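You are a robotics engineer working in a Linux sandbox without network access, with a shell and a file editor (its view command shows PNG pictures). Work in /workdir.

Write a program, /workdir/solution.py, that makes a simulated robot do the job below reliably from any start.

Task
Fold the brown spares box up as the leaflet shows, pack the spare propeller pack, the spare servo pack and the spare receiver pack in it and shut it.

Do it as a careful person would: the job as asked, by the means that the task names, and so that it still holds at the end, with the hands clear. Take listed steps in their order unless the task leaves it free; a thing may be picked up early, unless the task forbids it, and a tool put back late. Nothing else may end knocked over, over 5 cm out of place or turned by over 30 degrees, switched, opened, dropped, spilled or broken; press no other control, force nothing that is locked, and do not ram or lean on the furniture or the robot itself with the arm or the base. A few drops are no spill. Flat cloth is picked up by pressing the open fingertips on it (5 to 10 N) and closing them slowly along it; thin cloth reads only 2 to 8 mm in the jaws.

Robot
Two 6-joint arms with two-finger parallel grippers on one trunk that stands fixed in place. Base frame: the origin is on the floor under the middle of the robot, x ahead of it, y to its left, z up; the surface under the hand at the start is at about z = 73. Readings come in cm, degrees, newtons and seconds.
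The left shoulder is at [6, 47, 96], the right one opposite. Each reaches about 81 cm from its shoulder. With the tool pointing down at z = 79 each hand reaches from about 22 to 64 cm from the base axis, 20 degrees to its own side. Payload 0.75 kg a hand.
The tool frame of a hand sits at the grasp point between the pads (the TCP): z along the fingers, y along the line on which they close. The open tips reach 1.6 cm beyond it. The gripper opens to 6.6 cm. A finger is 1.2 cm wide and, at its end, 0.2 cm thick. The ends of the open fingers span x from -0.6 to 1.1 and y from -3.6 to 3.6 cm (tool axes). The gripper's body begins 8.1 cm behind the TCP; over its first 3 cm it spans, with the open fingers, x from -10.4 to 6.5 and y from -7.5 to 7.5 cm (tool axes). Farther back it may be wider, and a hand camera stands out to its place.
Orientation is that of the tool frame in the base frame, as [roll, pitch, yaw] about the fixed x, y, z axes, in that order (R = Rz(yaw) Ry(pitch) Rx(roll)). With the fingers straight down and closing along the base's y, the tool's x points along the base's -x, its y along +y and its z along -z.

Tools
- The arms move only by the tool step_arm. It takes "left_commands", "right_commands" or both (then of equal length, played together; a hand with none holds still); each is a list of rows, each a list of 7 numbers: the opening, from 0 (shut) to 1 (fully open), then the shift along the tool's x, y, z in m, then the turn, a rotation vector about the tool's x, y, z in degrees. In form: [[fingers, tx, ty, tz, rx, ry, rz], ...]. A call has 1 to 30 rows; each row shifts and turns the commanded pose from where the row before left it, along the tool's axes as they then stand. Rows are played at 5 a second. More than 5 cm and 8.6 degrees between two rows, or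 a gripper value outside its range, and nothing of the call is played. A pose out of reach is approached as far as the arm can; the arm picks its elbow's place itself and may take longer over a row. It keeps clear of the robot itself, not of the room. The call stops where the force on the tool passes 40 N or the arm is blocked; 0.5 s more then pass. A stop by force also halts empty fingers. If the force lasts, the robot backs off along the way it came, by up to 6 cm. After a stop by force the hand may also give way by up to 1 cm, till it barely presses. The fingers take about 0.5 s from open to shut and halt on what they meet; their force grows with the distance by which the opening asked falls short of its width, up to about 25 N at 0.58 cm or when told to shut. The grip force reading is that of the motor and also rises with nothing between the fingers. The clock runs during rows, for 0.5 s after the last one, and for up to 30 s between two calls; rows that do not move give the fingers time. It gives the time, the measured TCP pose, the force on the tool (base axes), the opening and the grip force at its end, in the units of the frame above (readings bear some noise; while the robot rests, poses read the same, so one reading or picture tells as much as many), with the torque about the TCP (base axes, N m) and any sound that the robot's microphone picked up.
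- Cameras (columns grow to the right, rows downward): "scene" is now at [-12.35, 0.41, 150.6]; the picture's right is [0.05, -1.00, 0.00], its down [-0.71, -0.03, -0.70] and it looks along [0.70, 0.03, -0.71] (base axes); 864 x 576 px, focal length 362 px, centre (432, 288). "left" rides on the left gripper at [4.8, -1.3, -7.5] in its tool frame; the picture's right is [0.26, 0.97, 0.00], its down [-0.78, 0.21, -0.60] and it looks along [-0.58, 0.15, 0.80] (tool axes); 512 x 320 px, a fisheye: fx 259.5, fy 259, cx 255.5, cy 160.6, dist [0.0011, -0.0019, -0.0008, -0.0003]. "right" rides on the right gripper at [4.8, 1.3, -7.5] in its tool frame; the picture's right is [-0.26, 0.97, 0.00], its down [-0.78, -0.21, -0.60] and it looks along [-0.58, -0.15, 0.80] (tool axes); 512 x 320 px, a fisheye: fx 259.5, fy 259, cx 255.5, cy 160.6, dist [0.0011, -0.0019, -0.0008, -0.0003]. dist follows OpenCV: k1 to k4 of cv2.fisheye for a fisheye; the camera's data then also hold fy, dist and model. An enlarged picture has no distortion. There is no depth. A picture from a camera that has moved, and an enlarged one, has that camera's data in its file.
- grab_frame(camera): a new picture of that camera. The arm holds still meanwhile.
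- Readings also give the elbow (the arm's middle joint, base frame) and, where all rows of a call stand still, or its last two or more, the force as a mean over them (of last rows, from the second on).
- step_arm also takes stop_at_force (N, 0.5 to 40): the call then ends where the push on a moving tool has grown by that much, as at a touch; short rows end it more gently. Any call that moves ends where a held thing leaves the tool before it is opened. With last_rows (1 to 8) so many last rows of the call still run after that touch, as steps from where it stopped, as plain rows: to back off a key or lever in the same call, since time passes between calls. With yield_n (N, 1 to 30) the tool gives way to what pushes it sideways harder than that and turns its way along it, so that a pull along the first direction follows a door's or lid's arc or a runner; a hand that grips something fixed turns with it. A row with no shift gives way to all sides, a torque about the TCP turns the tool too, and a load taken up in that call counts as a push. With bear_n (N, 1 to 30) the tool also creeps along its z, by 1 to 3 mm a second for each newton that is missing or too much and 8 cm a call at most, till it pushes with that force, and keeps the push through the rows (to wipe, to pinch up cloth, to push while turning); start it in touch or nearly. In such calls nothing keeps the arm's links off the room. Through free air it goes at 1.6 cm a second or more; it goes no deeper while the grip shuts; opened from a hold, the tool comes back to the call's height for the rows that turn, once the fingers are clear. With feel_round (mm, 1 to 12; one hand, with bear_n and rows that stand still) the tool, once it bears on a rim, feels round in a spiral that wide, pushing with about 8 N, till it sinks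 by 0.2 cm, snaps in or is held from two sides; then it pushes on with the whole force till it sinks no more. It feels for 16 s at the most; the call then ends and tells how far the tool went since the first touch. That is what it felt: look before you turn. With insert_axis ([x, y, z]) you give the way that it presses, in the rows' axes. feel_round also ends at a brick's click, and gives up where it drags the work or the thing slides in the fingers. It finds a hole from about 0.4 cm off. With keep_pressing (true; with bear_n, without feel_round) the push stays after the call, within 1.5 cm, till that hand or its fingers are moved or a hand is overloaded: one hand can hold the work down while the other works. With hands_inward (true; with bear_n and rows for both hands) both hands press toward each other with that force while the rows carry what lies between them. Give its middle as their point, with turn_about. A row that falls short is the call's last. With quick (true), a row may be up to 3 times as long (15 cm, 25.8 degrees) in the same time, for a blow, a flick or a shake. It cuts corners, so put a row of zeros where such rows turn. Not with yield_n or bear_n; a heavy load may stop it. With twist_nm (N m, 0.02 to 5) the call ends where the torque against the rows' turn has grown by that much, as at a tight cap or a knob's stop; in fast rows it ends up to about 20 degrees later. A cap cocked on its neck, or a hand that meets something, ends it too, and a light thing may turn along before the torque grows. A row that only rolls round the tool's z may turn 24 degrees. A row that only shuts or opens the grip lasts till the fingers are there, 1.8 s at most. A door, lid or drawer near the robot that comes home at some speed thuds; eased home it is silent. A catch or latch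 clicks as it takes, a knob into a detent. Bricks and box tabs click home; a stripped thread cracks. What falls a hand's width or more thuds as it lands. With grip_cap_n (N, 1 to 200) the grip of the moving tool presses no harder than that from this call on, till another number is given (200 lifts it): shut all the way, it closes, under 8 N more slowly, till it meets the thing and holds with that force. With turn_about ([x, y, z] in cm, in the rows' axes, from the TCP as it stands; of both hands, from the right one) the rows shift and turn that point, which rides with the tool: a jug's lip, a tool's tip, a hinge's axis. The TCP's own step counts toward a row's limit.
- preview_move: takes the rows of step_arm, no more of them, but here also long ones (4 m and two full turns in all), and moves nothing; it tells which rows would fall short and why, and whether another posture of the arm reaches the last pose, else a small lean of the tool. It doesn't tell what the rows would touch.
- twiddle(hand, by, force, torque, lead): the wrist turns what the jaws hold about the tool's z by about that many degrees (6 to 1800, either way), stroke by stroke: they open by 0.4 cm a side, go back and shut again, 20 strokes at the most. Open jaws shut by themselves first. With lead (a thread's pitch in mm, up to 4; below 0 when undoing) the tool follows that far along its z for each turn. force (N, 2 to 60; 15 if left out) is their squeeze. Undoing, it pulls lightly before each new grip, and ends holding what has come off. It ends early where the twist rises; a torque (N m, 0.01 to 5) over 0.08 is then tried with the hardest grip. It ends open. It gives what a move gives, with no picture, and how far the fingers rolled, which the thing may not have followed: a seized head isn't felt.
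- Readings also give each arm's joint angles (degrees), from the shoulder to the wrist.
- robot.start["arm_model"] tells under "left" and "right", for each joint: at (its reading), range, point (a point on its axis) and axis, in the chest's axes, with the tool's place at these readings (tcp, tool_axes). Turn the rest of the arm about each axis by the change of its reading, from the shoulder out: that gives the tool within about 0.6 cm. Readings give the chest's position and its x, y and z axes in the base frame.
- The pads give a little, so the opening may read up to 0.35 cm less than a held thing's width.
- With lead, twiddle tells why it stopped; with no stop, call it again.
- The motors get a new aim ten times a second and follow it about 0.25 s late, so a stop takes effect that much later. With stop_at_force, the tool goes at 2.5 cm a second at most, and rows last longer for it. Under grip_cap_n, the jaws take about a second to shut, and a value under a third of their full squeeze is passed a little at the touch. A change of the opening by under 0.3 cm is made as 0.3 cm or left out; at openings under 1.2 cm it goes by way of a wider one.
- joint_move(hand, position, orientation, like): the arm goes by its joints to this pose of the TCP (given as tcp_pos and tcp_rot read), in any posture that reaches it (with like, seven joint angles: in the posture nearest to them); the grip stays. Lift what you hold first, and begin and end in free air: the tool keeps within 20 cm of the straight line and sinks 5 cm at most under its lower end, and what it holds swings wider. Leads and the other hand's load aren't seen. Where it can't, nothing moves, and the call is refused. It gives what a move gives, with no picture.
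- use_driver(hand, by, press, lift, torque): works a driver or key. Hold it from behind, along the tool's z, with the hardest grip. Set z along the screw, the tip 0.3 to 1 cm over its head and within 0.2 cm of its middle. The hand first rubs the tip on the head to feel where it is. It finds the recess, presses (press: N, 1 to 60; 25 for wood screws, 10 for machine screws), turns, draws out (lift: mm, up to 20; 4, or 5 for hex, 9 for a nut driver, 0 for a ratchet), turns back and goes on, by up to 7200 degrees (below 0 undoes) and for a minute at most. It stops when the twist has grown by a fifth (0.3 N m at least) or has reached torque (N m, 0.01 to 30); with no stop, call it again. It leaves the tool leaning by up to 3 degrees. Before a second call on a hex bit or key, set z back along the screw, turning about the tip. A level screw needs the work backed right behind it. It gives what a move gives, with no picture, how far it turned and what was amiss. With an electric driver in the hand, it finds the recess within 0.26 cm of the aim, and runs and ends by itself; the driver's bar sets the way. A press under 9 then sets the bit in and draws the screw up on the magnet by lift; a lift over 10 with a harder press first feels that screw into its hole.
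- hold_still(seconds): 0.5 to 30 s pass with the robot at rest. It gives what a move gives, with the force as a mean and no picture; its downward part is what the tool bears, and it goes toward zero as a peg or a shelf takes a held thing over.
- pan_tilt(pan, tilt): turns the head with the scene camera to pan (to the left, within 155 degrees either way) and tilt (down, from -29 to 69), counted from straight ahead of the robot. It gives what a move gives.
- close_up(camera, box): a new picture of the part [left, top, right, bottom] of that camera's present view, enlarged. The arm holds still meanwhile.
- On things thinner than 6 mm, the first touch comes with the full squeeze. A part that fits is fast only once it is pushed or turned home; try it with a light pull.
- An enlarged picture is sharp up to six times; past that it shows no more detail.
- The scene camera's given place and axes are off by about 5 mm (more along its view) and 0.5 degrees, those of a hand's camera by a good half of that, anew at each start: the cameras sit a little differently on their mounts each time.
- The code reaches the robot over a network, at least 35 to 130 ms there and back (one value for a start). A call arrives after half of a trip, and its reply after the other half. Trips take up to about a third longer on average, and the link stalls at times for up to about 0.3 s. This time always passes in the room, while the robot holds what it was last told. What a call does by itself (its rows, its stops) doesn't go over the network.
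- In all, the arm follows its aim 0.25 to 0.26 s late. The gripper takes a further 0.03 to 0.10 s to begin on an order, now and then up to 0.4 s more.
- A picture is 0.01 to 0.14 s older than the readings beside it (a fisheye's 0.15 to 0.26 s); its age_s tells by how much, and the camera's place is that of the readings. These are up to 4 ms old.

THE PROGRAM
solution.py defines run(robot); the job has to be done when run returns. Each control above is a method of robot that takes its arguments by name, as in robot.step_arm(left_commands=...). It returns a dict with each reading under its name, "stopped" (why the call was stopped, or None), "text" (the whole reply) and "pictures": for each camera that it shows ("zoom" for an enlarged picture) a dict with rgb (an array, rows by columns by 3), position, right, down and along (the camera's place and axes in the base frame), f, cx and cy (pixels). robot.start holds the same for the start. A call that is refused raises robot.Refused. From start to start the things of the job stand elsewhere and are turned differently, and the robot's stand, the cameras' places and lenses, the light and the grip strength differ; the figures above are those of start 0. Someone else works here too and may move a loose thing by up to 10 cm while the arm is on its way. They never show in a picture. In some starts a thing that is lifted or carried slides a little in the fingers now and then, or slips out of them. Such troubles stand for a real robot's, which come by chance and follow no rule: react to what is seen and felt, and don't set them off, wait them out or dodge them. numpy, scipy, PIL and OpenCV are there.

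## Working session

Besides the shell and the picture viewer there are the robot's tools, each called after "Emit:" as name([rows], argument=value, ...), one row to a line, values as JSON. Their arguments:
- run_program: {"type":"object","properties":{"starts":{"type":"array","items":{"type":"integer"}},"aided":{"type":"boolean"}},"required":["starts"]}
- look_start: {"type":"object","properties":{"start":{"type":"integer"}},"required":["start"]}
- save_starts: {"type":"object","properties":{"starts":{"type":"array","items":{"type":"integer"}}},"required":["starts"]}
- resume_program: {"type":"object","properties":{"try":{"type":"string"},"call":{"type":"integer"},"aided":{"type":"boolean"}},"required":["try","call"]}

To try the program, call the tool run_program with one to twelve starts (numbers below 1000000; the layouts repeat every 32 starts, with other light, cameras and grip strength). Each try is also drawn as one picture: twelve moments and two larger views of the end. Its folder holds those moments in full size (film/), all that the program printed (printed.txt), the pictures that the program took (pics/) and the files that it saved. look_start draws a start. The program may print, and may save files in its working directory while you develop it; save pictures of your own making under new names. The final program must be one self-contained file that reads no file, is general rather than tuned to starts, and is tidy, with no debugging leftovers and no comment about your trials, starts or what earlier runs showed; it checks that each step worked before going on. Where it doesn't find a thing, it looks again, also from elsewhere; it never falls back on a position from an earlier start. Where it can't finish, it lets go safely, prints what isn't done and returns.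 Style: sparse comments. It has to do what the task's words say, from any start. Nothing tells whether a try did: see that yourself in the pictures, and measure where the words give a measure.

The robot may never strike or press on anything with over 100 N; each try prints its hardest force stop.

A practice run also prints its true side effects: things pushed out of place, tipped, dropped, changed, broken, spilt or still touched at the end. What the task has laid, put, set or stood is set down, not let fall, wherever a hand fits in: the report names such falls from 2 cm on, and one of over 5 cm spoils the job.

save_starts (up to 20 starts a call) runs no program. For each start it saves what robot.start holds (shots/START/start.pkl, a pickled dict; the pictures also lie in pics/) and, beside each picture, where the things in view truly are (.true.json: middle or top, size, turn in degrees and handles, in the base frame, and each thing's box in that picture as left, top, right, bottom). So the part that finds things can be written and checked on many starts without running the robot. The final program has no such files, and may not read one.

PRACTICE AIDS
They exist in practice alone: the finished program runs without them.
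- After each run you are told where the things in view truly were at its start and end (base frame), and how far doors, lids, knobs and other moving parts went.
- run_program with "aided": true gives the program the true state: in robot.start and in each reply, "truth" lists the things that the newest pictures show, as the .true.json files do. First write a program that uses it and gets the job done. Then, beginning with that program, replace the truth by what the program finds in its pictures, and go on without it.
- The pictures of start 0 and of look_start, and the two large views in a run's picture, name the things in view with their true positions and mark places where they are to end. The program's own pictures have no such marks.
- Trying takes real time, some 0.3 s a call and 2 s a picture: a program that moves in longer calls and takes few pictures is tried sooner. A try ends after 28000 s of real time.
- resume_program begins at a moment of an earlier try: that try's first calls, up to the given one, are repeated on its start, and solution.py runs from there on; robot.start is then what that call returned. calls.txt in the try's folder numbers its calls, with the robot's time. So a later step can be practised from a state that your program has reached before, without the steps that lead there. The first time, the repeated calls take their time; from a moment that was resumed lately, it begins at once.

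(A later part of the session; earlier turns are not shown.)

```bash
cd /workdir; cat src/h_pack.py
```

```text
SEATS = {1: {'servo': (3.3, -3, 90), 'receiver': (-3.3, -3, 90), 'propeller': (0, 4.6, 0)},
         -1: {'servo': (-3.3, 3.8, 90), 'receiver': (3.3, 3.8, 90), 'propeller': (0, -3.6, 0)}}
LID_SCANS = [[dict(back=back, lid=whole - back) for whole in np.arange(15, 114, 1.5) for back in np.interp(whole, (0, 33, 92), (0, 33, 50)) + np.array([-5, 0, 5])] +
             [dict(back=88., lid=lid) for lid in np.arange(70, 96, 1.5)], span('flap', 0, 54) + span('flap', 72, 90)]


def distance_to(mask):
    return cv2.distanceTransform((mask == 0).astype(np.uint8), cv2.DIST_L2, 5) * CELL


def footprint(things, margin):
    mask = np.zeros(GRID.shape[:2], np.uint8)
    for X in things:
        fill(mask, cv2.convexHull(X[:, :2].astype(np.float32))[:, 0], GRID[0, 0])
    return distance_to(mask) <= margin


def cells(X):
    k = np.clip(np.round((X[..., :2] - GRID[0, 0]) / CELL).astype(int), 0, np.array(GRID.shape[:2]) - 1)
    return k[..., 0], k[..., 1]


def hand_for(job, pack):
    return min(job.rig.hands, key=lambda h: np.linalg.norm(pack.pose[:2] - h.chain.s[:2]))


def find_pack(job, pack):
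    """Looks with the head, then with the arms out of the way, then with each hand over its half of the table."""
    rig = job.rig
    if pack.find(job.overview()):
        return
    job.rest()
    if pack.find(job.overview()) or lay_over(job, pack):
        return
    for h in rig.hands:
        for x, y in ((27, 9), (36, 20), (33, 36)):
            rig.jump(h, **within_reach(h, np.array([x, y * h.side, TABLE + 26]), tool(-UP, [0, 1, 0])))
            if pack.find(job.view_from(h)) or pack.find(job.overview()):
                return
        job.rest(h)
    raise Stuck(f'the {pack.name} pack is not to be seen')


def room(job, tip, R):
    """How far the open hand stays from the card, the leaflet and the robot, and within the table."""
    X = tip + BODY @ R.T
    rim = points(job.box.shape(), RIM_PANEL, RIM[:, 0])
    foot = GRID[job.table.leaflet]
    leaflet = np.linalg.norm((X[:, :2] - (X[:, 2:] - TABLE) * [.2, 0])[:, None] - foot[::7], axis=2).min(initial=9)
    return min(np.linalg.norm(X[:, None] - rim[::3], axis=2).min(), leaflet, X[:, 0].min() - 14.3, 3 - np.linalg.norm(job.inboard(tip, R) - tip) / 2)


def grasps(h, tip, yaw):
    """The two upright tool turns that close across a pack lying at this yaw, if the wrist allows them."""
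    turns = [within_reach(h, tip, tool(-UP, s * rz(np.radians(yaw))[:, 1]), REACH + 1.5)['R'] for s in (1, -1)]
    return sorted((R for R in turns if abs(h.joints(tip, R)[5]) < 2.95), key=lambda R: abs(h.joints(tip, R)[5]))


def way_up(job, h, spot, R, height=9):
    """Waypoints from just over a pack up to that height, stepping in from the table's edge first."""
    return [dict(within_reach(h, tip, R), speed=7) for tip in (spot + 2.9 * UP, job.inboard(spot + 2.9 * UP, R), job.inboard(spot + height * UP, R))]


def slide(job, h, pack, way):
    """Drags the pack that far under a fingertip."""
    rig, c = job.rig, pack.axes()[0]
    R = within_reach(h, c + 2 * UP, tool(-UP, np.cross(h.chain.s - c, UP)))['R']
    job.travel(h, c + 2 * UP + R @ [pack.size[0] / 3, 0, -10], R)
    if not pack.find(job.view_from(h)) or np.linalg.norm(pack.axes()[0] - c) < 2:
        top = pack.axes()[0] + (pack.size[2] + CARD * in_tray(job, pack)) * UP
        rig.go(h, [dict(grip=0), dict(tip=top + 4 * UP, R=R), dict(tip=top, speed=3), dict(force=-4 * UP), dict(rows=1),
                   dict(tip=top + way, speed=4), dict(force=NONE), dict(tip=top + way + 12 * UP)])


def lay_over(job, pack):
    """Tips over a pack that has come to stand on its side or end, and tells whether it now lies."""
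    for order in ([0, 2, 1], [1, 2, 0]):
        standing = Pack(pack.name, pack.size[order], pack.channel, pack.limits)
        if job.table and standing.find(job.overview()) and not in_tray(job, standing):
            c, axes = standing.axes()
            slide(job, hand_for(job, standing), standing, 5 * axes[:, 1] * np.sign((c[:2] - job.box.pose[:2]) @ axes[:2, 1]))
            job.rest()
            return pack.find(job.overview())
    return False


def pick(job, pack):
    """Takes the pack in the nearer hand, and returns that hand."""
    rig = job.rig
    find_pack(job, pack)
    for attempt in range(6):
        h, (c, _) = hand_for(job, pack), pack.axes()
        home = (h.chain.s - c) * [1, 1, 0]
        far = np.linalg.norm(home) - 51
        if far > 5.5 or (in_tray(job, pack) and attempt % 2 == 0):
            slide(job, h, pack, far * unit(home * [1, .5, 0]) if far > 5.5 else seat(job, pack)[0] - c - CARD * UP)
            find_pack(job, pack)
            continue
        R = max(grasps(h, c + UP, pack.pose[2]), key=lambda R: room(job, c + UP, R))
        job.travel(h, c + 11 * UP + R[:, 0] * pack.size[0] / 3, R)
        rig.go(h, [dict(grip=1, rows=2), dict(rows=1)])
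        before = pack.pose
        if not pack.find(job.view_from(h)):
            find_pack(job, pack)
        c, axes = pack.axes()
        if np.linalg.norm(before[:2] - c[:2]) > 2.5 or abs(axes[:, 1] @ R[:, 1]) < .9 or np.linalg.norm((h.tip - c)[:2]) > 11:
            continue
        R = tool(-UP, axes[:, 1] * np.sign(axes[:, 1] @ R[:, 1]))
        c, grip = (c + CARD * UP, loose(pack)) if in_tray(job, pack) else (c, 1)
        rig.go(h, [dict(grip=grip)] + way_up(job, h, c, R)[::-1])
        job.feel(h, dict(tip=c + .6 * UP, R=R, speed=1.5), stop_at_force=15)
        rig.go(h, [dict(grip=0, rows=3), dict(rows=2)])
        note(job, 'grip', pack.name, h.gap, h.felt, pack.offset_in(job.view_from(h)), true_offset(job, h, pack))
        if holds(h, pack) and abs(pack.offset_in(job.view_from(h))) < 1.5 + attempt / 2:
            job.laden = h
            return h
        rig.go(h, [dict(grip=grip), dict(rows=3)] + way_up(job, h, c, R))
        find_pack(job, pack)
    raise Stuck(f'the {pack.name} pack does not come into the jaws')


def loose(pack):
    return (pack.size[1] + 1.2) / OPEN


def holds(h, pack):
    return abs(h.gap - pack.size[1] + .1) < .5


def lift(job, h, height):
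    job.rig.go(h, way_up(job, h, h.tip * [1, 1, 0] + TABLE * UP, h.R, height))


def set_down(job, h, pack, spot, yaw):
    """Carries the lifted pack level to the spot, and opens once it bears on something."""
    rig, R0, height = job.rig, tool(-UP, h.R[:, 1]), h.tip[2] - TABLE
    R = min(grasps(h, spot + UP, yaw), key=lambda R: abs(h.joints(spot + UP, R)[5] - h.q[5]) / 20 - room(job, spot + 2 * UP, R))
    turn = h.joints(spot + UP, R)[5] - h.q[5] - (h.joints(spot + UP, R)[0] - h.q[0])
    path, start, end = [], h.tip, way_up(job, h, spot, R, height)[-1]['tip']
    for share in np.linspace(0, 1, 13)[1:]:
        S = R0 @ rz(turn * share)
        path.append(within_reach(h, job.inboard(start + (end - start) * share, S), S))
    rig.go(h, path)
    if holds(h, pack):
        spot = spot - R[:, 0] * pack.offset_in(job.view_from(h))
        note(job, 'over', pack.offset_in(job.view_from(h)), true_offset(job, h, pack))
        rig.go(h, way_up(job, h, spot, R, height)[::-1])
        job.feel(h, dict(tip=spot + .6 * UP, R=R, force=-2 * UP, speed=2), stop_at_force=15)
    note(job, 'set', h.gap, h.felt, h.at - h.tip)
    job.laden = None
    if not holds(h, pack):
        raise Stuck(f'the {pack.name} pack has slipped')
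    rig.go(h, [dict(grip=loose(pack), rows=2), dict(rows=3), dict(force=NONE)] + way_up(job, h, spot, R, max(11, height)))


def work_area(job, margin):
    """What the blank and the fingers will sweep."""
    near, start = side_place(job, 1), job.box.pose
    path = [a + (b - a) * share for a, b in ((start, near), (near, FAR_SIDE)) for share in np.linspace(0, 1, 9)] + [BACK_PLACE]
    area = footprint([X for pose in path for X in corners(shape_of(pose, {}))], margin)
    for pose, x, y in ((near, (13, 16), (-7, -2)), (FAR_SIDE, (-16, -13), (-7, -2)), (FAR_SIDE, (-2, 2), (-23, -19)), (BACK_PLACE, (-2, 2), (34, 38.5))):
        area |= footprint([block(x, y, [0]) @ rz(np.radians(pose[2])).T + [*pose[:2], 0]], margin)
    return area


def in_the_way(job, pack, margin=1.4):
    return (work_area(job, margin) & footprint([pack.corners()], 0)).any()


def parking_place(job, pack):
    """The nearest free place within reach, with wide margins if the table allows them."""
    h = hand_for(job, pack)
    spots = GRID[::2, ::2].reshape(-1, 2)
    spots = spots[(np.linalg.norm(spots - h.chain.s[:2], axis=1) < 55.5) & (spots[:, 0] > max(27, job.table.near + 2))]
    others = [other.corners() for other in job.packs if other is not pack]
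    for margin in (1.8, 1, .4):
        taken = work_area(job, margin) | footprint(others, 1.5 + margin) | (distance_to(job.table.leaflet) < 4 + 2 * margin)
        clear, options = distance_to(taken | (distance_to(job.table.top) > 1.8 - margin)), []
        for yaw in (pack.pose[2], 0, 45, 90, 135):
            rim = (block(np.linspace(-.5, .5, 9), (-.5, 0, .5), [0]) * pack.size) @ rz(np.radians(yaw)).T
            gap = clear[cells(spots[:, None] + rim[:, :2])].min(1)
            cost = np.linalg.norm(spots - pack.pose[:2], axis=1) - 12 * np.minimum(gap, 2) + 100 * (gap == 0)
            options.append((cost.min(), *spots[cost.argmin()], yaw))
        cost, *pose = min(options)
        if cost < 60:
            return np.array(pose)
    raise Stuck(f'there is no room for the {pack.name} pack')


def park(job, pack):
    x, y, yaw = parking_place(job, pack)
    h = pick(job, pack)
    lift(job, h, 4)
    set_down(job, h, pack, np.array([x, y, TABLE]), yaw)
    job.rest(h)
    find_pack(job, pack)


def make_room(job):
    for pack in job.packs:
        find_pack(job, pack)
    job.map_table()
    job.long_end = -hand_for(job, job.packs[0]).side
    for pack in job.packs:
        if in_the_way(job, pack):
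            park(job, pack)


def in_tray(job, pack, half=9.3):
    P, ex, ey = job.box.frame()
    return bool((np.abs((pack.corners() - P(0, .2)) @ np.c_[ex, ey]) < half).all())


def clear_away(job):
    """Parks any pack that has been put in the way since it was last seen."""
    for pack in job.packs:
        before = pack.pose[:2]
        if pack.find(job.overview()) and np.linalg.norm(pack.pose[:2] - before) > 2 and in_the_way(job, pack) and not in_tray(job, pack):
            park(job, pack)


def fetch_tray(job):
    if apart(job.box.pose, LID_PLACE) > 3:
        carry(job, LID_PLACE)
    release_tray(job)


def seat(job, pack):
    """The long pack lies at the end of the tray that is toward the hand that brings it."""
    x, y, yaw = SEATS[job.long_end][pack.name]
    return job.box.frame()[0](x, y, CARD), job.box.pose[2] + yaw


def seated(job, pack):
    find_pack(job, pack)
    spot, yaw = seat(job, pack)
    return np.linalg.norm(pack.pose[:2] - spot[:2]) < 1.3 and abs(sincos(pack.pose[2] - yaw)[0]) < .2


def stow(job, pack):
    fetch_tray(job)
    job.rest()
    if seated(job, pack):
        return
    h = pick(job, pack)
    P, _, ey = job.box.frame()
    over_lid = (h.tip - P(0, 0)) @ ey > 9
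    lift(job, h, np.vstack(corners(job.box.shape()))[:, 2].max() - TABLE + 3 if over_lid else 7.2)
    job.look()
    set_down(job, h, pack, *seat(job, pack))
    job.rest(h)
    job.look()
    if not seated(job, pack):
        raise Stuck(f'the {pack.name} pack does not lie in its place')


def opening(box):
    """The lid's slope, 0 when it is shut."""
    return np.degrees(np.arcsin((corners(box.shape())[NAMES.index('flap')][0, 2] - TABLE - 4.85) / 17.3))


def from_back(box, y, z, lean, fy=0, fz=0, speed=6):
    P, _, ey = box.frame()
    return dict(tip=P(0, y, z), R=tool(-ey * tan(lean) - UP, -ey), grip=0, force=fy * ey + fz * UP, speed=speed)


def from_front(box, y, z, fy=0, fz=0, speed=3, lean=47, gap=3.6, finger=1):
    P, _, ey = box.frame()
    return dict(tip=P(0, y, z), R=tool(ey * tan(lean) - UP, -ey), grip=gap / OPEN, finger=finger, force=fy * ey + fz * UP, speed=speed)


def tip_lid(job):
    """Hand B tips the lid over till the wings are in, while A backs the tray."""
    rig, box = job.rig, job.box
    A, B = rig.hands
    front, back = functools.partial(from_front, box), functools.partial(from_back, box)

    def on_lid(slope, lean):
        sn, cs = sincos(slope)
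        return back(9.05 - 5 * cs + .3 * sn, 4.85 + 5 * sn + .3 * cs, lean, -5 * sn, -6 * cs, 4)
    job.approach((A, front(-15, 11)), (B, back(38, 22, 78)))
    rig.move([front(-11.6, 3.3, speed=8, gap=0), front(-10, 3.3, gap=0)], [back(38, 22, 78), back(37, 9.2, 78, speed=10), back(25, 9.2, 78, speed=8)])
    rig.move([dict(rows=6), front(-9.7, 3.3, 2, gap=0)], [back(17.7, 11.2, 78), back(12.7, 11.2, 76), back(9.3, 10.2, 72, -3), dict(rows=1)])
    rig.move([], [on_lid(slope, lean) for slope, lean in ((80, 65), (65, 52), (50, 40), (35, 25), (27, 18))] + [dict(rows=1)])
    rig.move([front(-12, 4, gap=0), front(-16, 8.5, speed=8), front(-15, 13.5, speed=8)])
    aim = 27
    box.angles.update(back=89, lid=69)
    for _ in range(4):
        job.look(A, scans=[span('lid', 45, 84)])
        note(job, 'opening', opening(box), B.felt)
        if abs(opening(box) - 21.5) < 2:
            return
        if opening(box) > 38:
            break
        aim += np.clip(.8 * (21.5 - opening(box)), -6, 6)
        rig.move([], [on_lid(aim, 18), dict(rows=1)])
    raise Stuck('the lid does not come down')


def tuck_flap(job):
    """Hand A takes the lid over by the flap, and steers that in behind the front wall while B backs the tray."""
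    rig, box = job.rig, job.box
    A, B = rig.hands
    front, back = functools.partial(from_front, box), functools.partial(from_back, box)
    P, _, ey = box.frame()
    spot = points(box.shape(), [NAMES.index('flap')], np.array([[0, 33.8, 0]]))[0] - P(0, 0)
    y, z = spot @ ey, spot[2]

    def keep_up(h):
        return h.force + np.clip(3 * (h.tip - h.at) @ ey, -2, 2) * ey
    rig.move([front(y - .5, z + 3, speed=6), front(y - .2, z + .4), front(y + .3, z - .1, 2, -1), dict(rows=1)])
    note(job, 'A on', (y, z), (A.at - A.tip) * 10, A.felt, peek=A)
    rig.move([], [dict(force=NONE), dict(tip=B.tip + 1.5 * UP), back(10.8, 7, 30), back(10.7, 4, 40), back(9.3, 3.8, 40, -3, speed=3), dict(rows=1)])
    for y, z, gap in ((-8.3, z - .1, 3.6), (-7.7, z - .2, 3.6), (-7.5, 9, 3.6), (-7.6, 8.2, 3.5), (-7.7, 7.3, 3.3), (-7.8, 6.3, 2.9), (-7.9, 5.45, 2.5)):
        rig.move([dict(front(y, z, gap=gap), force=keep_up(A)), dict(rows=1)], [dict(force=keep_up(B)), dict(rows=1)])
        note(job, 'tuck', ((A.finger(1) - P(0, 0)) @ ey, A.finger(1)[2] - TABLE, A.force @ ey, -A.felt @ ey, (B.at - P(0, 0)) @ ey, B.force @ ey), peek=True)
    rig.move([front(-6.2, 7.2, 0, -1, lean=lean, gap=gap, finger=-1) for lean, gap in ((38, 2.7), (27, 3.2), (15, 4.5))], [back(9.35, 3.8, 40, -1)])
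    box.angles.update(back=88, lid=84, flap=88)
    job.look(A, scans=[LID_SCANS[0][-18:], LID_SCANS[1]])
    if opening(box) > 12 or box.angles['flap'] < 60:
        raise Stuck('the flap is not inside')


def covered(job, slope):
    """Whether the lid is down to that slope, with no pack in sight under it."""
    view = job.overview()
    return opening(job.box) < slope and job.box.angles['back'] > 70 and not any(pack.find(view) and in_tray(job, pack) for pack in job.packs)


def shut_lid(job):
    rig, box = job.rig, job.box
    front, back = functools.partial(from_front, box, lean=15, gap=4.5, finger=-1), functools.partial(from_back, box)
    if covered(job, 20):
        job.approach((rig.A, front(-6.3, 15)), (rig.B, back(13, 11, 40)))
        rig.move([front(-6.3, 11, speed=6)], [back(10.7, 4, 40), back(9.4, 3.8, 40, -1, speed=3)])
    else:
        for pack in job.packs:
            find_pack(job, pack)
            if not in_tray(job, pack, 7.9):
                stow(job, pack)
        fetch_tray(job)
        tip_lid(job)
        tuck_flap(job)
    rig.move([front(-6.3, 5.1, 0, -3), dict(rows=2), front(-6.3, 5.1, 0, -6), dict(rows=3)])
    note(job, 'down', rig.A.felt, rig.A.finger(-1)[2] - TABLE, peek=True)
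    rig.move([dict(force=NONE), front(-6.5, 8), front(-11, 15, speed=10)], [dict(force=NONE), back(12, 4, 40), back(16, 12, 40)])
    box.angles.update(back=88, lid=92, flap=85)
    job.rest()
    job.look(scans=LID_SCANS)
    if not covered(job, 4):
        raise Stuck('the lid does not stay down')
```

```bash
cd /workdir; cat src/e_job.py src/b_motion.py
```

```text
LOOKS = ((0, 90, -110), (28, 50, -55), (50, 95, 0), (22, 115, 55), (42, 90, 120), (5, 90, 10), (45, 78, 60), (35, 100, -70), (15, 10, 120))
REACH = 55.5
BODY = np.vstack([block(np.linspace(-4, 2, 3), np.linspace(-7.5, 7.5, 7), (-7.3, -11)), block(np.linspace(-11, 6.5, 8), (-2.5, 2.5), (-7, -14)),
                  block((-2, 2), (-5.5, 5.5), (-2, -5))]) - TIP


def within_reach(h, tip, R, reach=REACH):
    """The same fingertip place, with the tool leaning toward the shoulder as far as that takes."""
    axis = np.cross(tip - h.chain.s, UP)
    for lean in range(0, 60, 2):
        S = spin(axis, lean) @ R
        if np.linalg.norm(tip - S[:, 2] * (HAND + TIP[2]) - h.chain.s) < reach:
            break
    return dict(tip=tip, R=S)


def apart(pose, other):
    return np.linalg.norm(pose[:2] - other[:2]) + 20 * abs(wrap(np.radians(pose[2] - other[2])))


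class Job:
    def __init__(self, robot):
        self.rig, self.box, self.table = Rig(robot, robot.start), Box(), None
        self.packs = [Pack('propeller', (13.5, 4, 1.8), GREEN), Pack('servo', (6, 4.5, 2), RED), Pack('receiver', (7, 4.5, 2), BLUE)]
        self.scene = self.holding = self.laden = self.long_end = None
        self.pans = itertools.cycle((0, 10, -10))

    def fly(self, h, tip, R, finger=0, **_):
        """Goes by the joints; a swing far out to the side is drawn in, clear of the furniture beside the table."""
        if h.tip[0] > 40 and max(h.tip[1] * h.side, tip[1] * h.side) > 27:
            self.rig.jump(h, **within_reach(h, np.array([33, h.tip[1], TABLE + 24]), h.R))
        self.rig.jump(h, tip - R[:, 1] * finger * JAW, R)

    def rest(self, *hands):
        for h in hands or self.rig.hands:
            tip = np.array([23, 40. * h.side, 102])
            if np.linalg.norm(h.tip - tip) > 1:
                self.fly(h, tip, tool(-UP, [0, 1, 0]))

    def inboard(self, tip, R):
        """The fingertip place, shifted till the hand is over the table: furniture stands close beside its far part."""
        X, table = tip + BODY @ R.T, self.table
        y = X[X[:, 0] > table.near + 22.5, 1]
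        return tip + [0, max(0, table.right + .5 - y.min(initial=0)) - max(0, y.max(initial=0) - table.left + .5), 0]

    def travel(self, h, tip, R):
        """Comes down to a hovering pose from above everything."""
        tip = self.inboard(tip, R)
        self.fly(h, **within_reach(h, np.array([min(tip[0], 32), tip[1], TABLE + 24]), R))
        self.rig.go(h, [dict(within_reach(h, place, R), speed=16) for place in (tip * [1, 1, 0] + (TABLE + 22) * UP, tip)])

    def feel(self, h, waypoint, **options):
        """A move that may end at a touch."""
        try:
            self.rig.go(h, [waypoint], **options)
        except Stuck:
            self.rig.sync()

    def withdraw(self):
        """Sets down what is carried, lets go, and backs both hands off."""
        rig = self.rig
        rig.sync()
        if self.laden:
            self.feel(self.laden, dict(tip=np.r_[self.laden.tip[:2], TABLE + .6]), stop_at_force=8)
        self.holding = self.laden = None
        rig.move(*[[dict(grip=min(1, h.gap / OPEN + .3)), dict(rows=4)] for h in rig.hands])
        for h in rig.hands:
            for way in (-5 * h.R[:, 2], 7 * UP):
                if h.tip[2] < TABLE + 24:
                    self.feel(h, dict(within_reach(h, h.tip + way, h.R), speed=6))
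        self.rest()

    def zoom(self, X):
        picture = self.scene
        v = (X @ self.rig.flip - picture['position']) @ np.c_[picture['right'], picture['down'], picture['along']]
        uv = v[:, :2] / v[:, 2:] * picture['f'] + [picture['cx'], picture['cy']]
        half = max(50, (np.ptp(uv, axis=0) / [3, 2]).max() + 8) * np.array([1.5, 1])
        middle = np.clip((uv.min(0) + uv.max(0)) / 2, half, picture['rgb'].shape[1::-1] - half)
        frame = np.clip(np.r_[middle - half, middle + half], 0, picture['rgb'].shape[1::-1] * 2).astype(int).tolist()
        return View(self.rig, self.rig.call('close_up', camera='scene', box=frame)['pictures']['zoom'])

    def overview(self):
        return self.zoom(block((22, 72), (-54, 54), [TABLE]))

    def view_from(self, h):
        return View(self.rig, self.rig.call('grab_frame', camera=h.name)['pictures'][h.name], h)

    def look(self, *hands, scans=()):
        """Updates the box's pose and creases; each scan lists the angles that some creases may have."""
        box = self.box
        pose, angles = box.pose, dict(box.angles)
        for attempt in range(3):
            if attempt == 2:
                self.withdraw()
            if attempt:
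                box.sweep(self.overview(), scans[0][::len(scans[0]) // 9 + 1] if scans else [{}], 42)
            X = np.vstack([X for option in [{}] + [scan[k] for scan in scans for k in (0, len(scan) // 2, -1)]
                           for X in corners(shape_of(box.pose, {**box.angles, **option}))])
            views = [self.zoom(X)] + [self.view_from(h) for h in hands if attempt < 2]
            box.fit(views, (2, 1, .5), False)
            for enough in (.68, .5):
                for scan in scans:
                    box.scan(views, scan)
                if box.fit(views) > enough:
                    if attempt == 2:
                        raise Stuck('the box was lost from sight')
                    return
            box.pose, box.angles = pose, dict(angles)
        raise Stuck('the box is not to be seen')

    def approach(self, *stations, scans=()):
        """Sends hands to their stations, and looks from there."""
        pose = self.box.pose
        for h, station in stations:
            self.fly(h, **station)
        self.look(*(h for h, _ in stations), scans=scans)
        if apart(pose, self.box.pose) > 2.5:
            raise Stuck('the box has moved')
        return self.box.frame()

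    def survey(self):
        """Finds the blank. One that lies the other way round is worked as in a mirror."""
        rig = self.rig = Rig(self.rig.robot, self.rig.last)
        box = self.box
        rig.call('pan_tilt', pan=next(self.pans), tilt=55)
        self.rest()
        self.scene = rig.call('grab_frame', camera='scene')['pictures']['scene']
        box.sweep(self.overview())
        if np.cos(np.radians(box.pose[2])) > 0:
            self.rig = Rig(rig.robot, rig.last, mirrored=True)
            box.pose = box.pose * [1, -1, -1] + [0, 0, 180]
        box.pose[2] %= 360
        view = self.zoom(np.vstack(corners(box.shape())))
        for reach in (2, 1, .5):
            adjust(self.rig, box, [Edges(box.shape(), view, reach)])

    def map_table(self):
        self.table = Table(self.overview(), np.array([self.box.pose] + [pack.pose for pack in self.packs]))
        for pack in self.packs:
            pack.limits = self.table.right - 2, self.table.left + 2

    def calibrate(self):
        """Looks at the flat blank from many sides, to learn where the hands and the cameras truly are."""
        rig, box = self.rig, self.box
        self.look()
        found = list(box.found)
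        for h in rig.hands:
            rig.go(h, [dict(grip=1)])
            aim = box.frame()[0](0, 4 - 10 * h.side)
            aim[:2] = np.clip(aim[:2], (37, -14), (40, 14)) * [1, 0] + [0, h.side * np.clip(aim[1] * h.side, 5, 16)]
            for lean, heading, roll in LOOKS:
                R = tool(tan(lean) * rz(-np.radians(heading) * h.side)[:, 0] - UP, [0, 1, 0])
                R = R @ rz(np.radians(roll) * h.side - h.joints(aim - 16 * R[:, 2], R)[5])
                rig.jump(h, **within_reach(h, aim + R @ [3, 0, -16], R))
                rig.call('hold_still', seconds=.5)
                edges = register(box.shape(), self.view_from(h))
                if edges:
                    found.append(edges)
                    if sum(e.view.hand is h for e in found) in (1, 3):
                        adjust(rig, box, found)
            self.rest(h)
        error = adjust(rig, box, found)
        rig.sync()
        pose = box.pose
        self.look()
        if error > .06 or apart(pose, box.pose) > .4 or any(sum(e.view.hand is h for e in found) < 5 for h in rig.hands):
            raise Stuck('the pictures do not agree')


TIP, JAW, OPEN = np.array([0.25, 0, 1.6]), 3.3, 6.6
STIFF = np.array([72, 225, 240, 58, 85, 20])
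UP, NONE = np.array([0, 0, 1.]), np.zeros(3)


class Stuck(Exception):
    pass


def unit(v):
    return np.asarray(v, float) / np.linalg.norm(v)


def tan(degrees):
    return np.tan(np.radians(degrees))


def sincos(degrees):
    return np.sin(np.radians(degrees)), np.cos(np.radians(degrees))


def spin(axis, degrees):
    return Rot.from_rotvec(unit(axis) * np.radians(degrees)).as_matrix()


def tool(along, across):
    z = unit(along)
    y = unit(np.asarray(across, float) - z * (z @ across))
    return np.c_[np.cross(y, z), y, z]


def turn_between(A, B):
    return Rot.from_matrix(A.T @ B).as_rotvec()


class Hand:
    """Plans in true fingertip poses; commands allow for joint offsets, sag, friction and a wanted push."""

    def __init__(self, side, name):
        self.side, self.name = side, name
        self.chain = Chain([6, 47 * side, 96])
        self.signs = np.array([-side, 1, 1, -side, 1, -side])
        self.fix = np.zeros(15)  # shift and turn of the camera, joint offsets, shift of the shoulder
        self.cmd = self.tip = self.R = self.q = None
        self.lead, self.force, self.grip = np.zeros(6), NONE, 1.0

    def corrected(self, q, p, R, fix):
        (p0, R0), (p1, R1) = self.chain.fk(q), self.chain.fk(q + np.radians(fix[6:12]))
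        return p1 + fix[12:] + R1 @ R0.T @ (p - p0), R1 @ R0.T @ R

    def joints(self, tip, R, near=None):
        q = self.chain.ik(tip - R @ TIP - self.fix[12:], R, near)
        if q is None:
            raise Stuck(f'the {self.name} hand cannot reach {np.round(tip)}')
        return q - np.radians(self.fix[6:12])

    def finger(self, which):
        return self.at + self.facing[:, 1] * which * self.gap / 2

    def mechanics(self, q, finger=0):
        """Each joint's sag, the dead band of its friction, and its turn under a newton on the fingertip."""
        _, R, J = self.chain.fk(q, True)
        lever = J[2] + np.cross(J[3:].T, -12 * R[:, 2])[:, 2]
        give = (J[:3].T + np.cross(J[3:].T, R @ (TIP + [0, finger * self.gap / 2, 0]))) / 100 / STIFF[:, None]
        return np.radians(lever * [0, .025, .016, .1, .06, 0]), np.radians([.27, .014 * abs(lever[1]), .34, .12, .15, .12]), give

    def pressure(self, finger=0):
        """The fingertip's push, from the joints' lag; unlike the force reading, it trusts the joints with little friction."""
        sag, band, give = self.mechanics(self.now, finger)
        lag = self.chain.ik(*self.cmd, self.now) - sag - self.lead - self.now
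        return np.linalg.lstsq(give / (band[:, None] + .001), lag / (band + .001), rcond=None)[0]

    def command(self, q, force):
        sag, band, give = self.mechanics(q)
        self.lead = np.clip(self.lead + 4 * (q - self.q), -band, band)
        self.q = q
        aim = q + sag + self.lead + give @ force
        if (aim < LIMITS[:, 0]).any() or (aim > LIMITS[:, 1]).any():
            raise Stuck(f'the {self.name} arm is at the end of a joint')
        return self.chain.fk(aim)

    def restart(self, q, tip, R):
        self.q, self.tip, self.R, self.lead, self.force = q, tip, R, np.zeros(6), NONE
        self.cmd = self.command(q, NONE)

    def rows(self, path):
        out = []
        for w in path:
            R, force, grip = w.get('R', self.R), w.get('force', self.force), w.get('grip', self.grip)
            tip = w.get('tip', self.tip) - R[:, 1] * w.get('finger', 0) * JAW * grip
            t0, R0, f0, g0 = self.tip, self.R, self.force, self.grip
            turn = turn_between(R0, R)
            n = max(np.linalg.norm(tip - t0) * 5 / w.get('speed', 10), np.degrees(np.linalg.norm(turn)) / 6.5,
                    np.linalg.norm(force - f0) / 3, w.get('rows', 1))
            for s in np.linspace(0, 1, int(np.ceil(n - 1e-6)) + 1)[1:]:
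                q = self.joints(t0 + (tip - t0) * s, R0 @ Rot.from_rotvec(turn * s).as_matrix(), self.q)
                out.append((g0 + (grip - g0) * s, *self.command(q, f0 + (force - f0) * s)))
            self.tip, self.R, self.force, self.grip = tip, R, force, grip
        return out


def relative_rows(start, poses, flip):
    rows, (p0, R0) = [], start
    for grip, p, R in poses:
        step, turn = p - p0, turn_between(R0, R)
        m = int(np.ceil(max(np.linalg.norm(step) / 4.8, np.degrees(np.linalg.norm(turn)) / 8.4, 1e-6)))
        for _ in range(m):
            shift, roll = flip @ R0.T @ step / m / 100, flip[1, 1] * flip @ np.degrees(turn / m)
            rows.append([float(v) for v in (np.clip(grip, 0, 1), *shift, *roll)])
            R0 = R0 @ Rot.from_rotvec(turn / m).as_matrix()
        p0 = p
    return rows


class Rig:
    """Hand A works at the front of the box, B at the lid. With mirrored, left and right swap."""

    def __init__(self, robot, reply, mirrored=False):
        self.robot, self.clicks = robot, 0
        self.flip = np.diag([1., -1 if mirrored else 1, 1])
        self.hands = self.A, self.B = [Hand(side, 'left' if side * self.flip[1, 1] > 0 else 'right') for side in (1, -1)]
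        self.head, self.last = np.zeros(6), reply
        self.sync()

    def call(self, control, **arguments):
        try:
            reply = getattr(self.robot, control)(**arguments)
        except self.robot.Refused as refusal:
            raise Stuck(f'{control} was refused: {refusal}') from None
        self.clicks += reply['text'].count('click')
        if 'left_tcp_pos' in reply:
            self.read(reply)
        return reply

    def read(self, reply):
        self.last, M = reply, self.flip
        for h in self.hands:
            h.now = np.radians(np.delete(reply[h.name + '_joint angles'], 2)) * h.signs
            R = M @ Rot.from_euler('xyz', reply[h.name + '_tcp_rot'], degrees=True).as_matrix() @ M
            p, h.facing = h.corrected(h.now, M @ reply[h.name + '_tcp_pos'], R, h.fix)
            h.at, h.gap = p + h.facing @ TIP, reply[h.name + '_finger_gap']
            h.felt = M @ reply.get(h.name + '_mean force', reply[h.name + '_wrist_force'])

    def sync(self):
        self.read(self.last)
        for h in self.hands:
            h.restart(h.now, h.at, h.facing)

    def jump(self, h, tip, R):
        h.restart(h.joints(tip, R), tip, R)
        (p, R), M = h.cmd, self.flip
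        reply = self.call('joint_move', hand=h.name, position=(M @ p).tolist(), orientation=Rot.from_matrix(M @ R @ M).as_euler('xyz', degrees=True).tolist(),
                          like=np.insert(np.degrees(h.q) * h.signs, 2, 0).tolist())
        if reply['stopped']:
            raise Stuck(reply['stopped'])

    def move(self, a=(), b=(), **options):
        poses = {h: h.rows(path) for h, path in zip(self.hands, (a, b)) if len(path) or h.force.any()}
        n = max(map(len, poses.values()))
        for h, p in poses.items():
            p += [p[-1] if p else (h.grip, *h.cmd)] * (n - len(p))
        k = 0
        while k < n:
            for size in range(min(30, n - k), 0, -1):
                rows = {h: relative_rows(h.cmd, p[k:k + size], self.flip) for h, p in poses.items()}
                count = max(map(len, rows.values()))
                if count <= 30:
                    break
            reply = self.call('step_arm', **{h.name + '_commands': r + [[r[-1][0]] + [0] * 6] * (count - len(r)) for h, r in rows.items()}, **options)
            stopped = reply['stopped'] or next((line for line in reply['text'].splitlines() if 'out of reach' in line), '')
            if 'left the tool' in stopped:
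                for h in poses:
                    h.cmd = h.chain.fk(h.now + h.mechanics(h.now)[0])
                k += max(1, min(size, int(re.search(r'row (\d+)', stopped)[1])) - 1)
            elif stopped:
                raise Stuck(stopped)
            else:
                k += size
                for h, p in poses.items():
                    h.cmd = p[k - 1][1:]

    def go(self, h, path, **options):
        self.move(*((path, ()) if h is self.A else ((), path)), **options)
```

```bash
cd /workdir; tail -80 runs/099_start184/calls.txt | cut -c1-220; ls runs/099_start184/pics | grep png | tail -60 | tr '\n' ' '
```

```text
397 745.7 s joint_move
398 747.3 s step_arm
399 748.9 s step_arm
400 749.0 s grab_frame
401 751.9 s step_arm
402 754.1 s step_arm
403 755.9 s step_arm
404 756.0 s grab_frame
405 759.6 s step_arm
406 759.7 s close_up
407 766.8 s step_arm
408 768.6 s step_arm
409 768.6 s grab_frame
410 772.1 s step_arm
411 773.9 s step_arm
412 779.1 s step_arm
413 781.7 s joint_move
414 781.8 s close_up
415 782.3 s close_up
416 782.5 s close_up
417 782.8 s close_up
418 784.7 s joint_move
419 787.9 s step_arm
420 788.0 s grab_frame
421 794.9 s step_arm
422 798.1 s step_arm
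423 798.2 s close_up
424 800.1 s joint_move
425 803.5 s step_arm
426 803.6 s grab_frame
427 808.7 s step_arm
428 810.3 s step_arm
429 811.9 s step_arm
430 813.1 s step_arm
431 814.8 s joint_move
432 816.8 s joint_move
433 816.9 s close_up
434 817.1 s close_up
435 819.3 s joint_move
436 822.7 s step_arm
437 822.8 s grab_frame
438 828.1 s step_arm
439 829.7 s step_arm
440 831.3 s step_arm
441 833.1 s step_arm
442 834.9 s joint_move
443 836.9 s joint_move
444 837.0 s close_up
445 837.3 s close_up
446 839.5 s joint_move
447 842.9 s step_arm
448 843.0 s grab_frame
449 848.3 s step_arm
450 849.9 s step_arm
451 850.9 s step_arm
452 852.7 s step_arm
453 854.3 s joint_move
454 856.3 s joint_move
455 856.4 s close_up
456 856.7 s close_up
457 858.8 s joint_move
458 862.3 s step_arm
459 862.4 s grab_frame
460 867.7 s step_arm
461 869.3 s step_arm
462 870.9 s step_arm
463 872.7 s step_arm
464 874.5 s joint_move
465 876.6 s joint_move
466 876.7 s close_up
467 876.9 s close_up
468 879.1 s joint_move
469 882.5 s step_arm
470 882.6 s grab_frame
471 887.9 s step_arm
472 889.5 s step_arm
473 890.7 s step_arm
474 893.0 s step_arm
475 894.6 s joint_move
476 896.6 s joint_move
344_zoom.png 346_zoom.png 348_zoom.png 349_left.png 353_zoom.png 354_right.png 360_zoom.png 361_right.png 365_zoom.png 367_zoom.png 368_left.png 371_zoom.png 372_right.png 379_zoom.png 380_right.png 384_zoom.png 386_zoom.png 387_left.png 390_zoom.png 392_zoom.png 393_right.png 403_zoom.png 405_zoom.png 407_zoom.png 408_right.png 416_zoom.png 418_zoom.png 420_zoom.png 421_right.png 430_zoom.png 432_zoom.png 433_right.png 437_zoom.png 438_right.png 440_zoom.png 443_zoom.png 444_zoom.png 449_right.png 453_right.png 455_zoom.png 458_right.png 463_zoom.png 464_zoom.png 465_zoom.png 466_zoom.png 470_left.png 473_zoom.png 476_left.png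 483_zoom.png 484_zoom.png 487_left.png 495_zoom.png 496_zoom.png 499_left.png 506_zoom.png 507_zoom.png 510_left.png 518_zoom.png 519_zoom.png 522_left.png 
```

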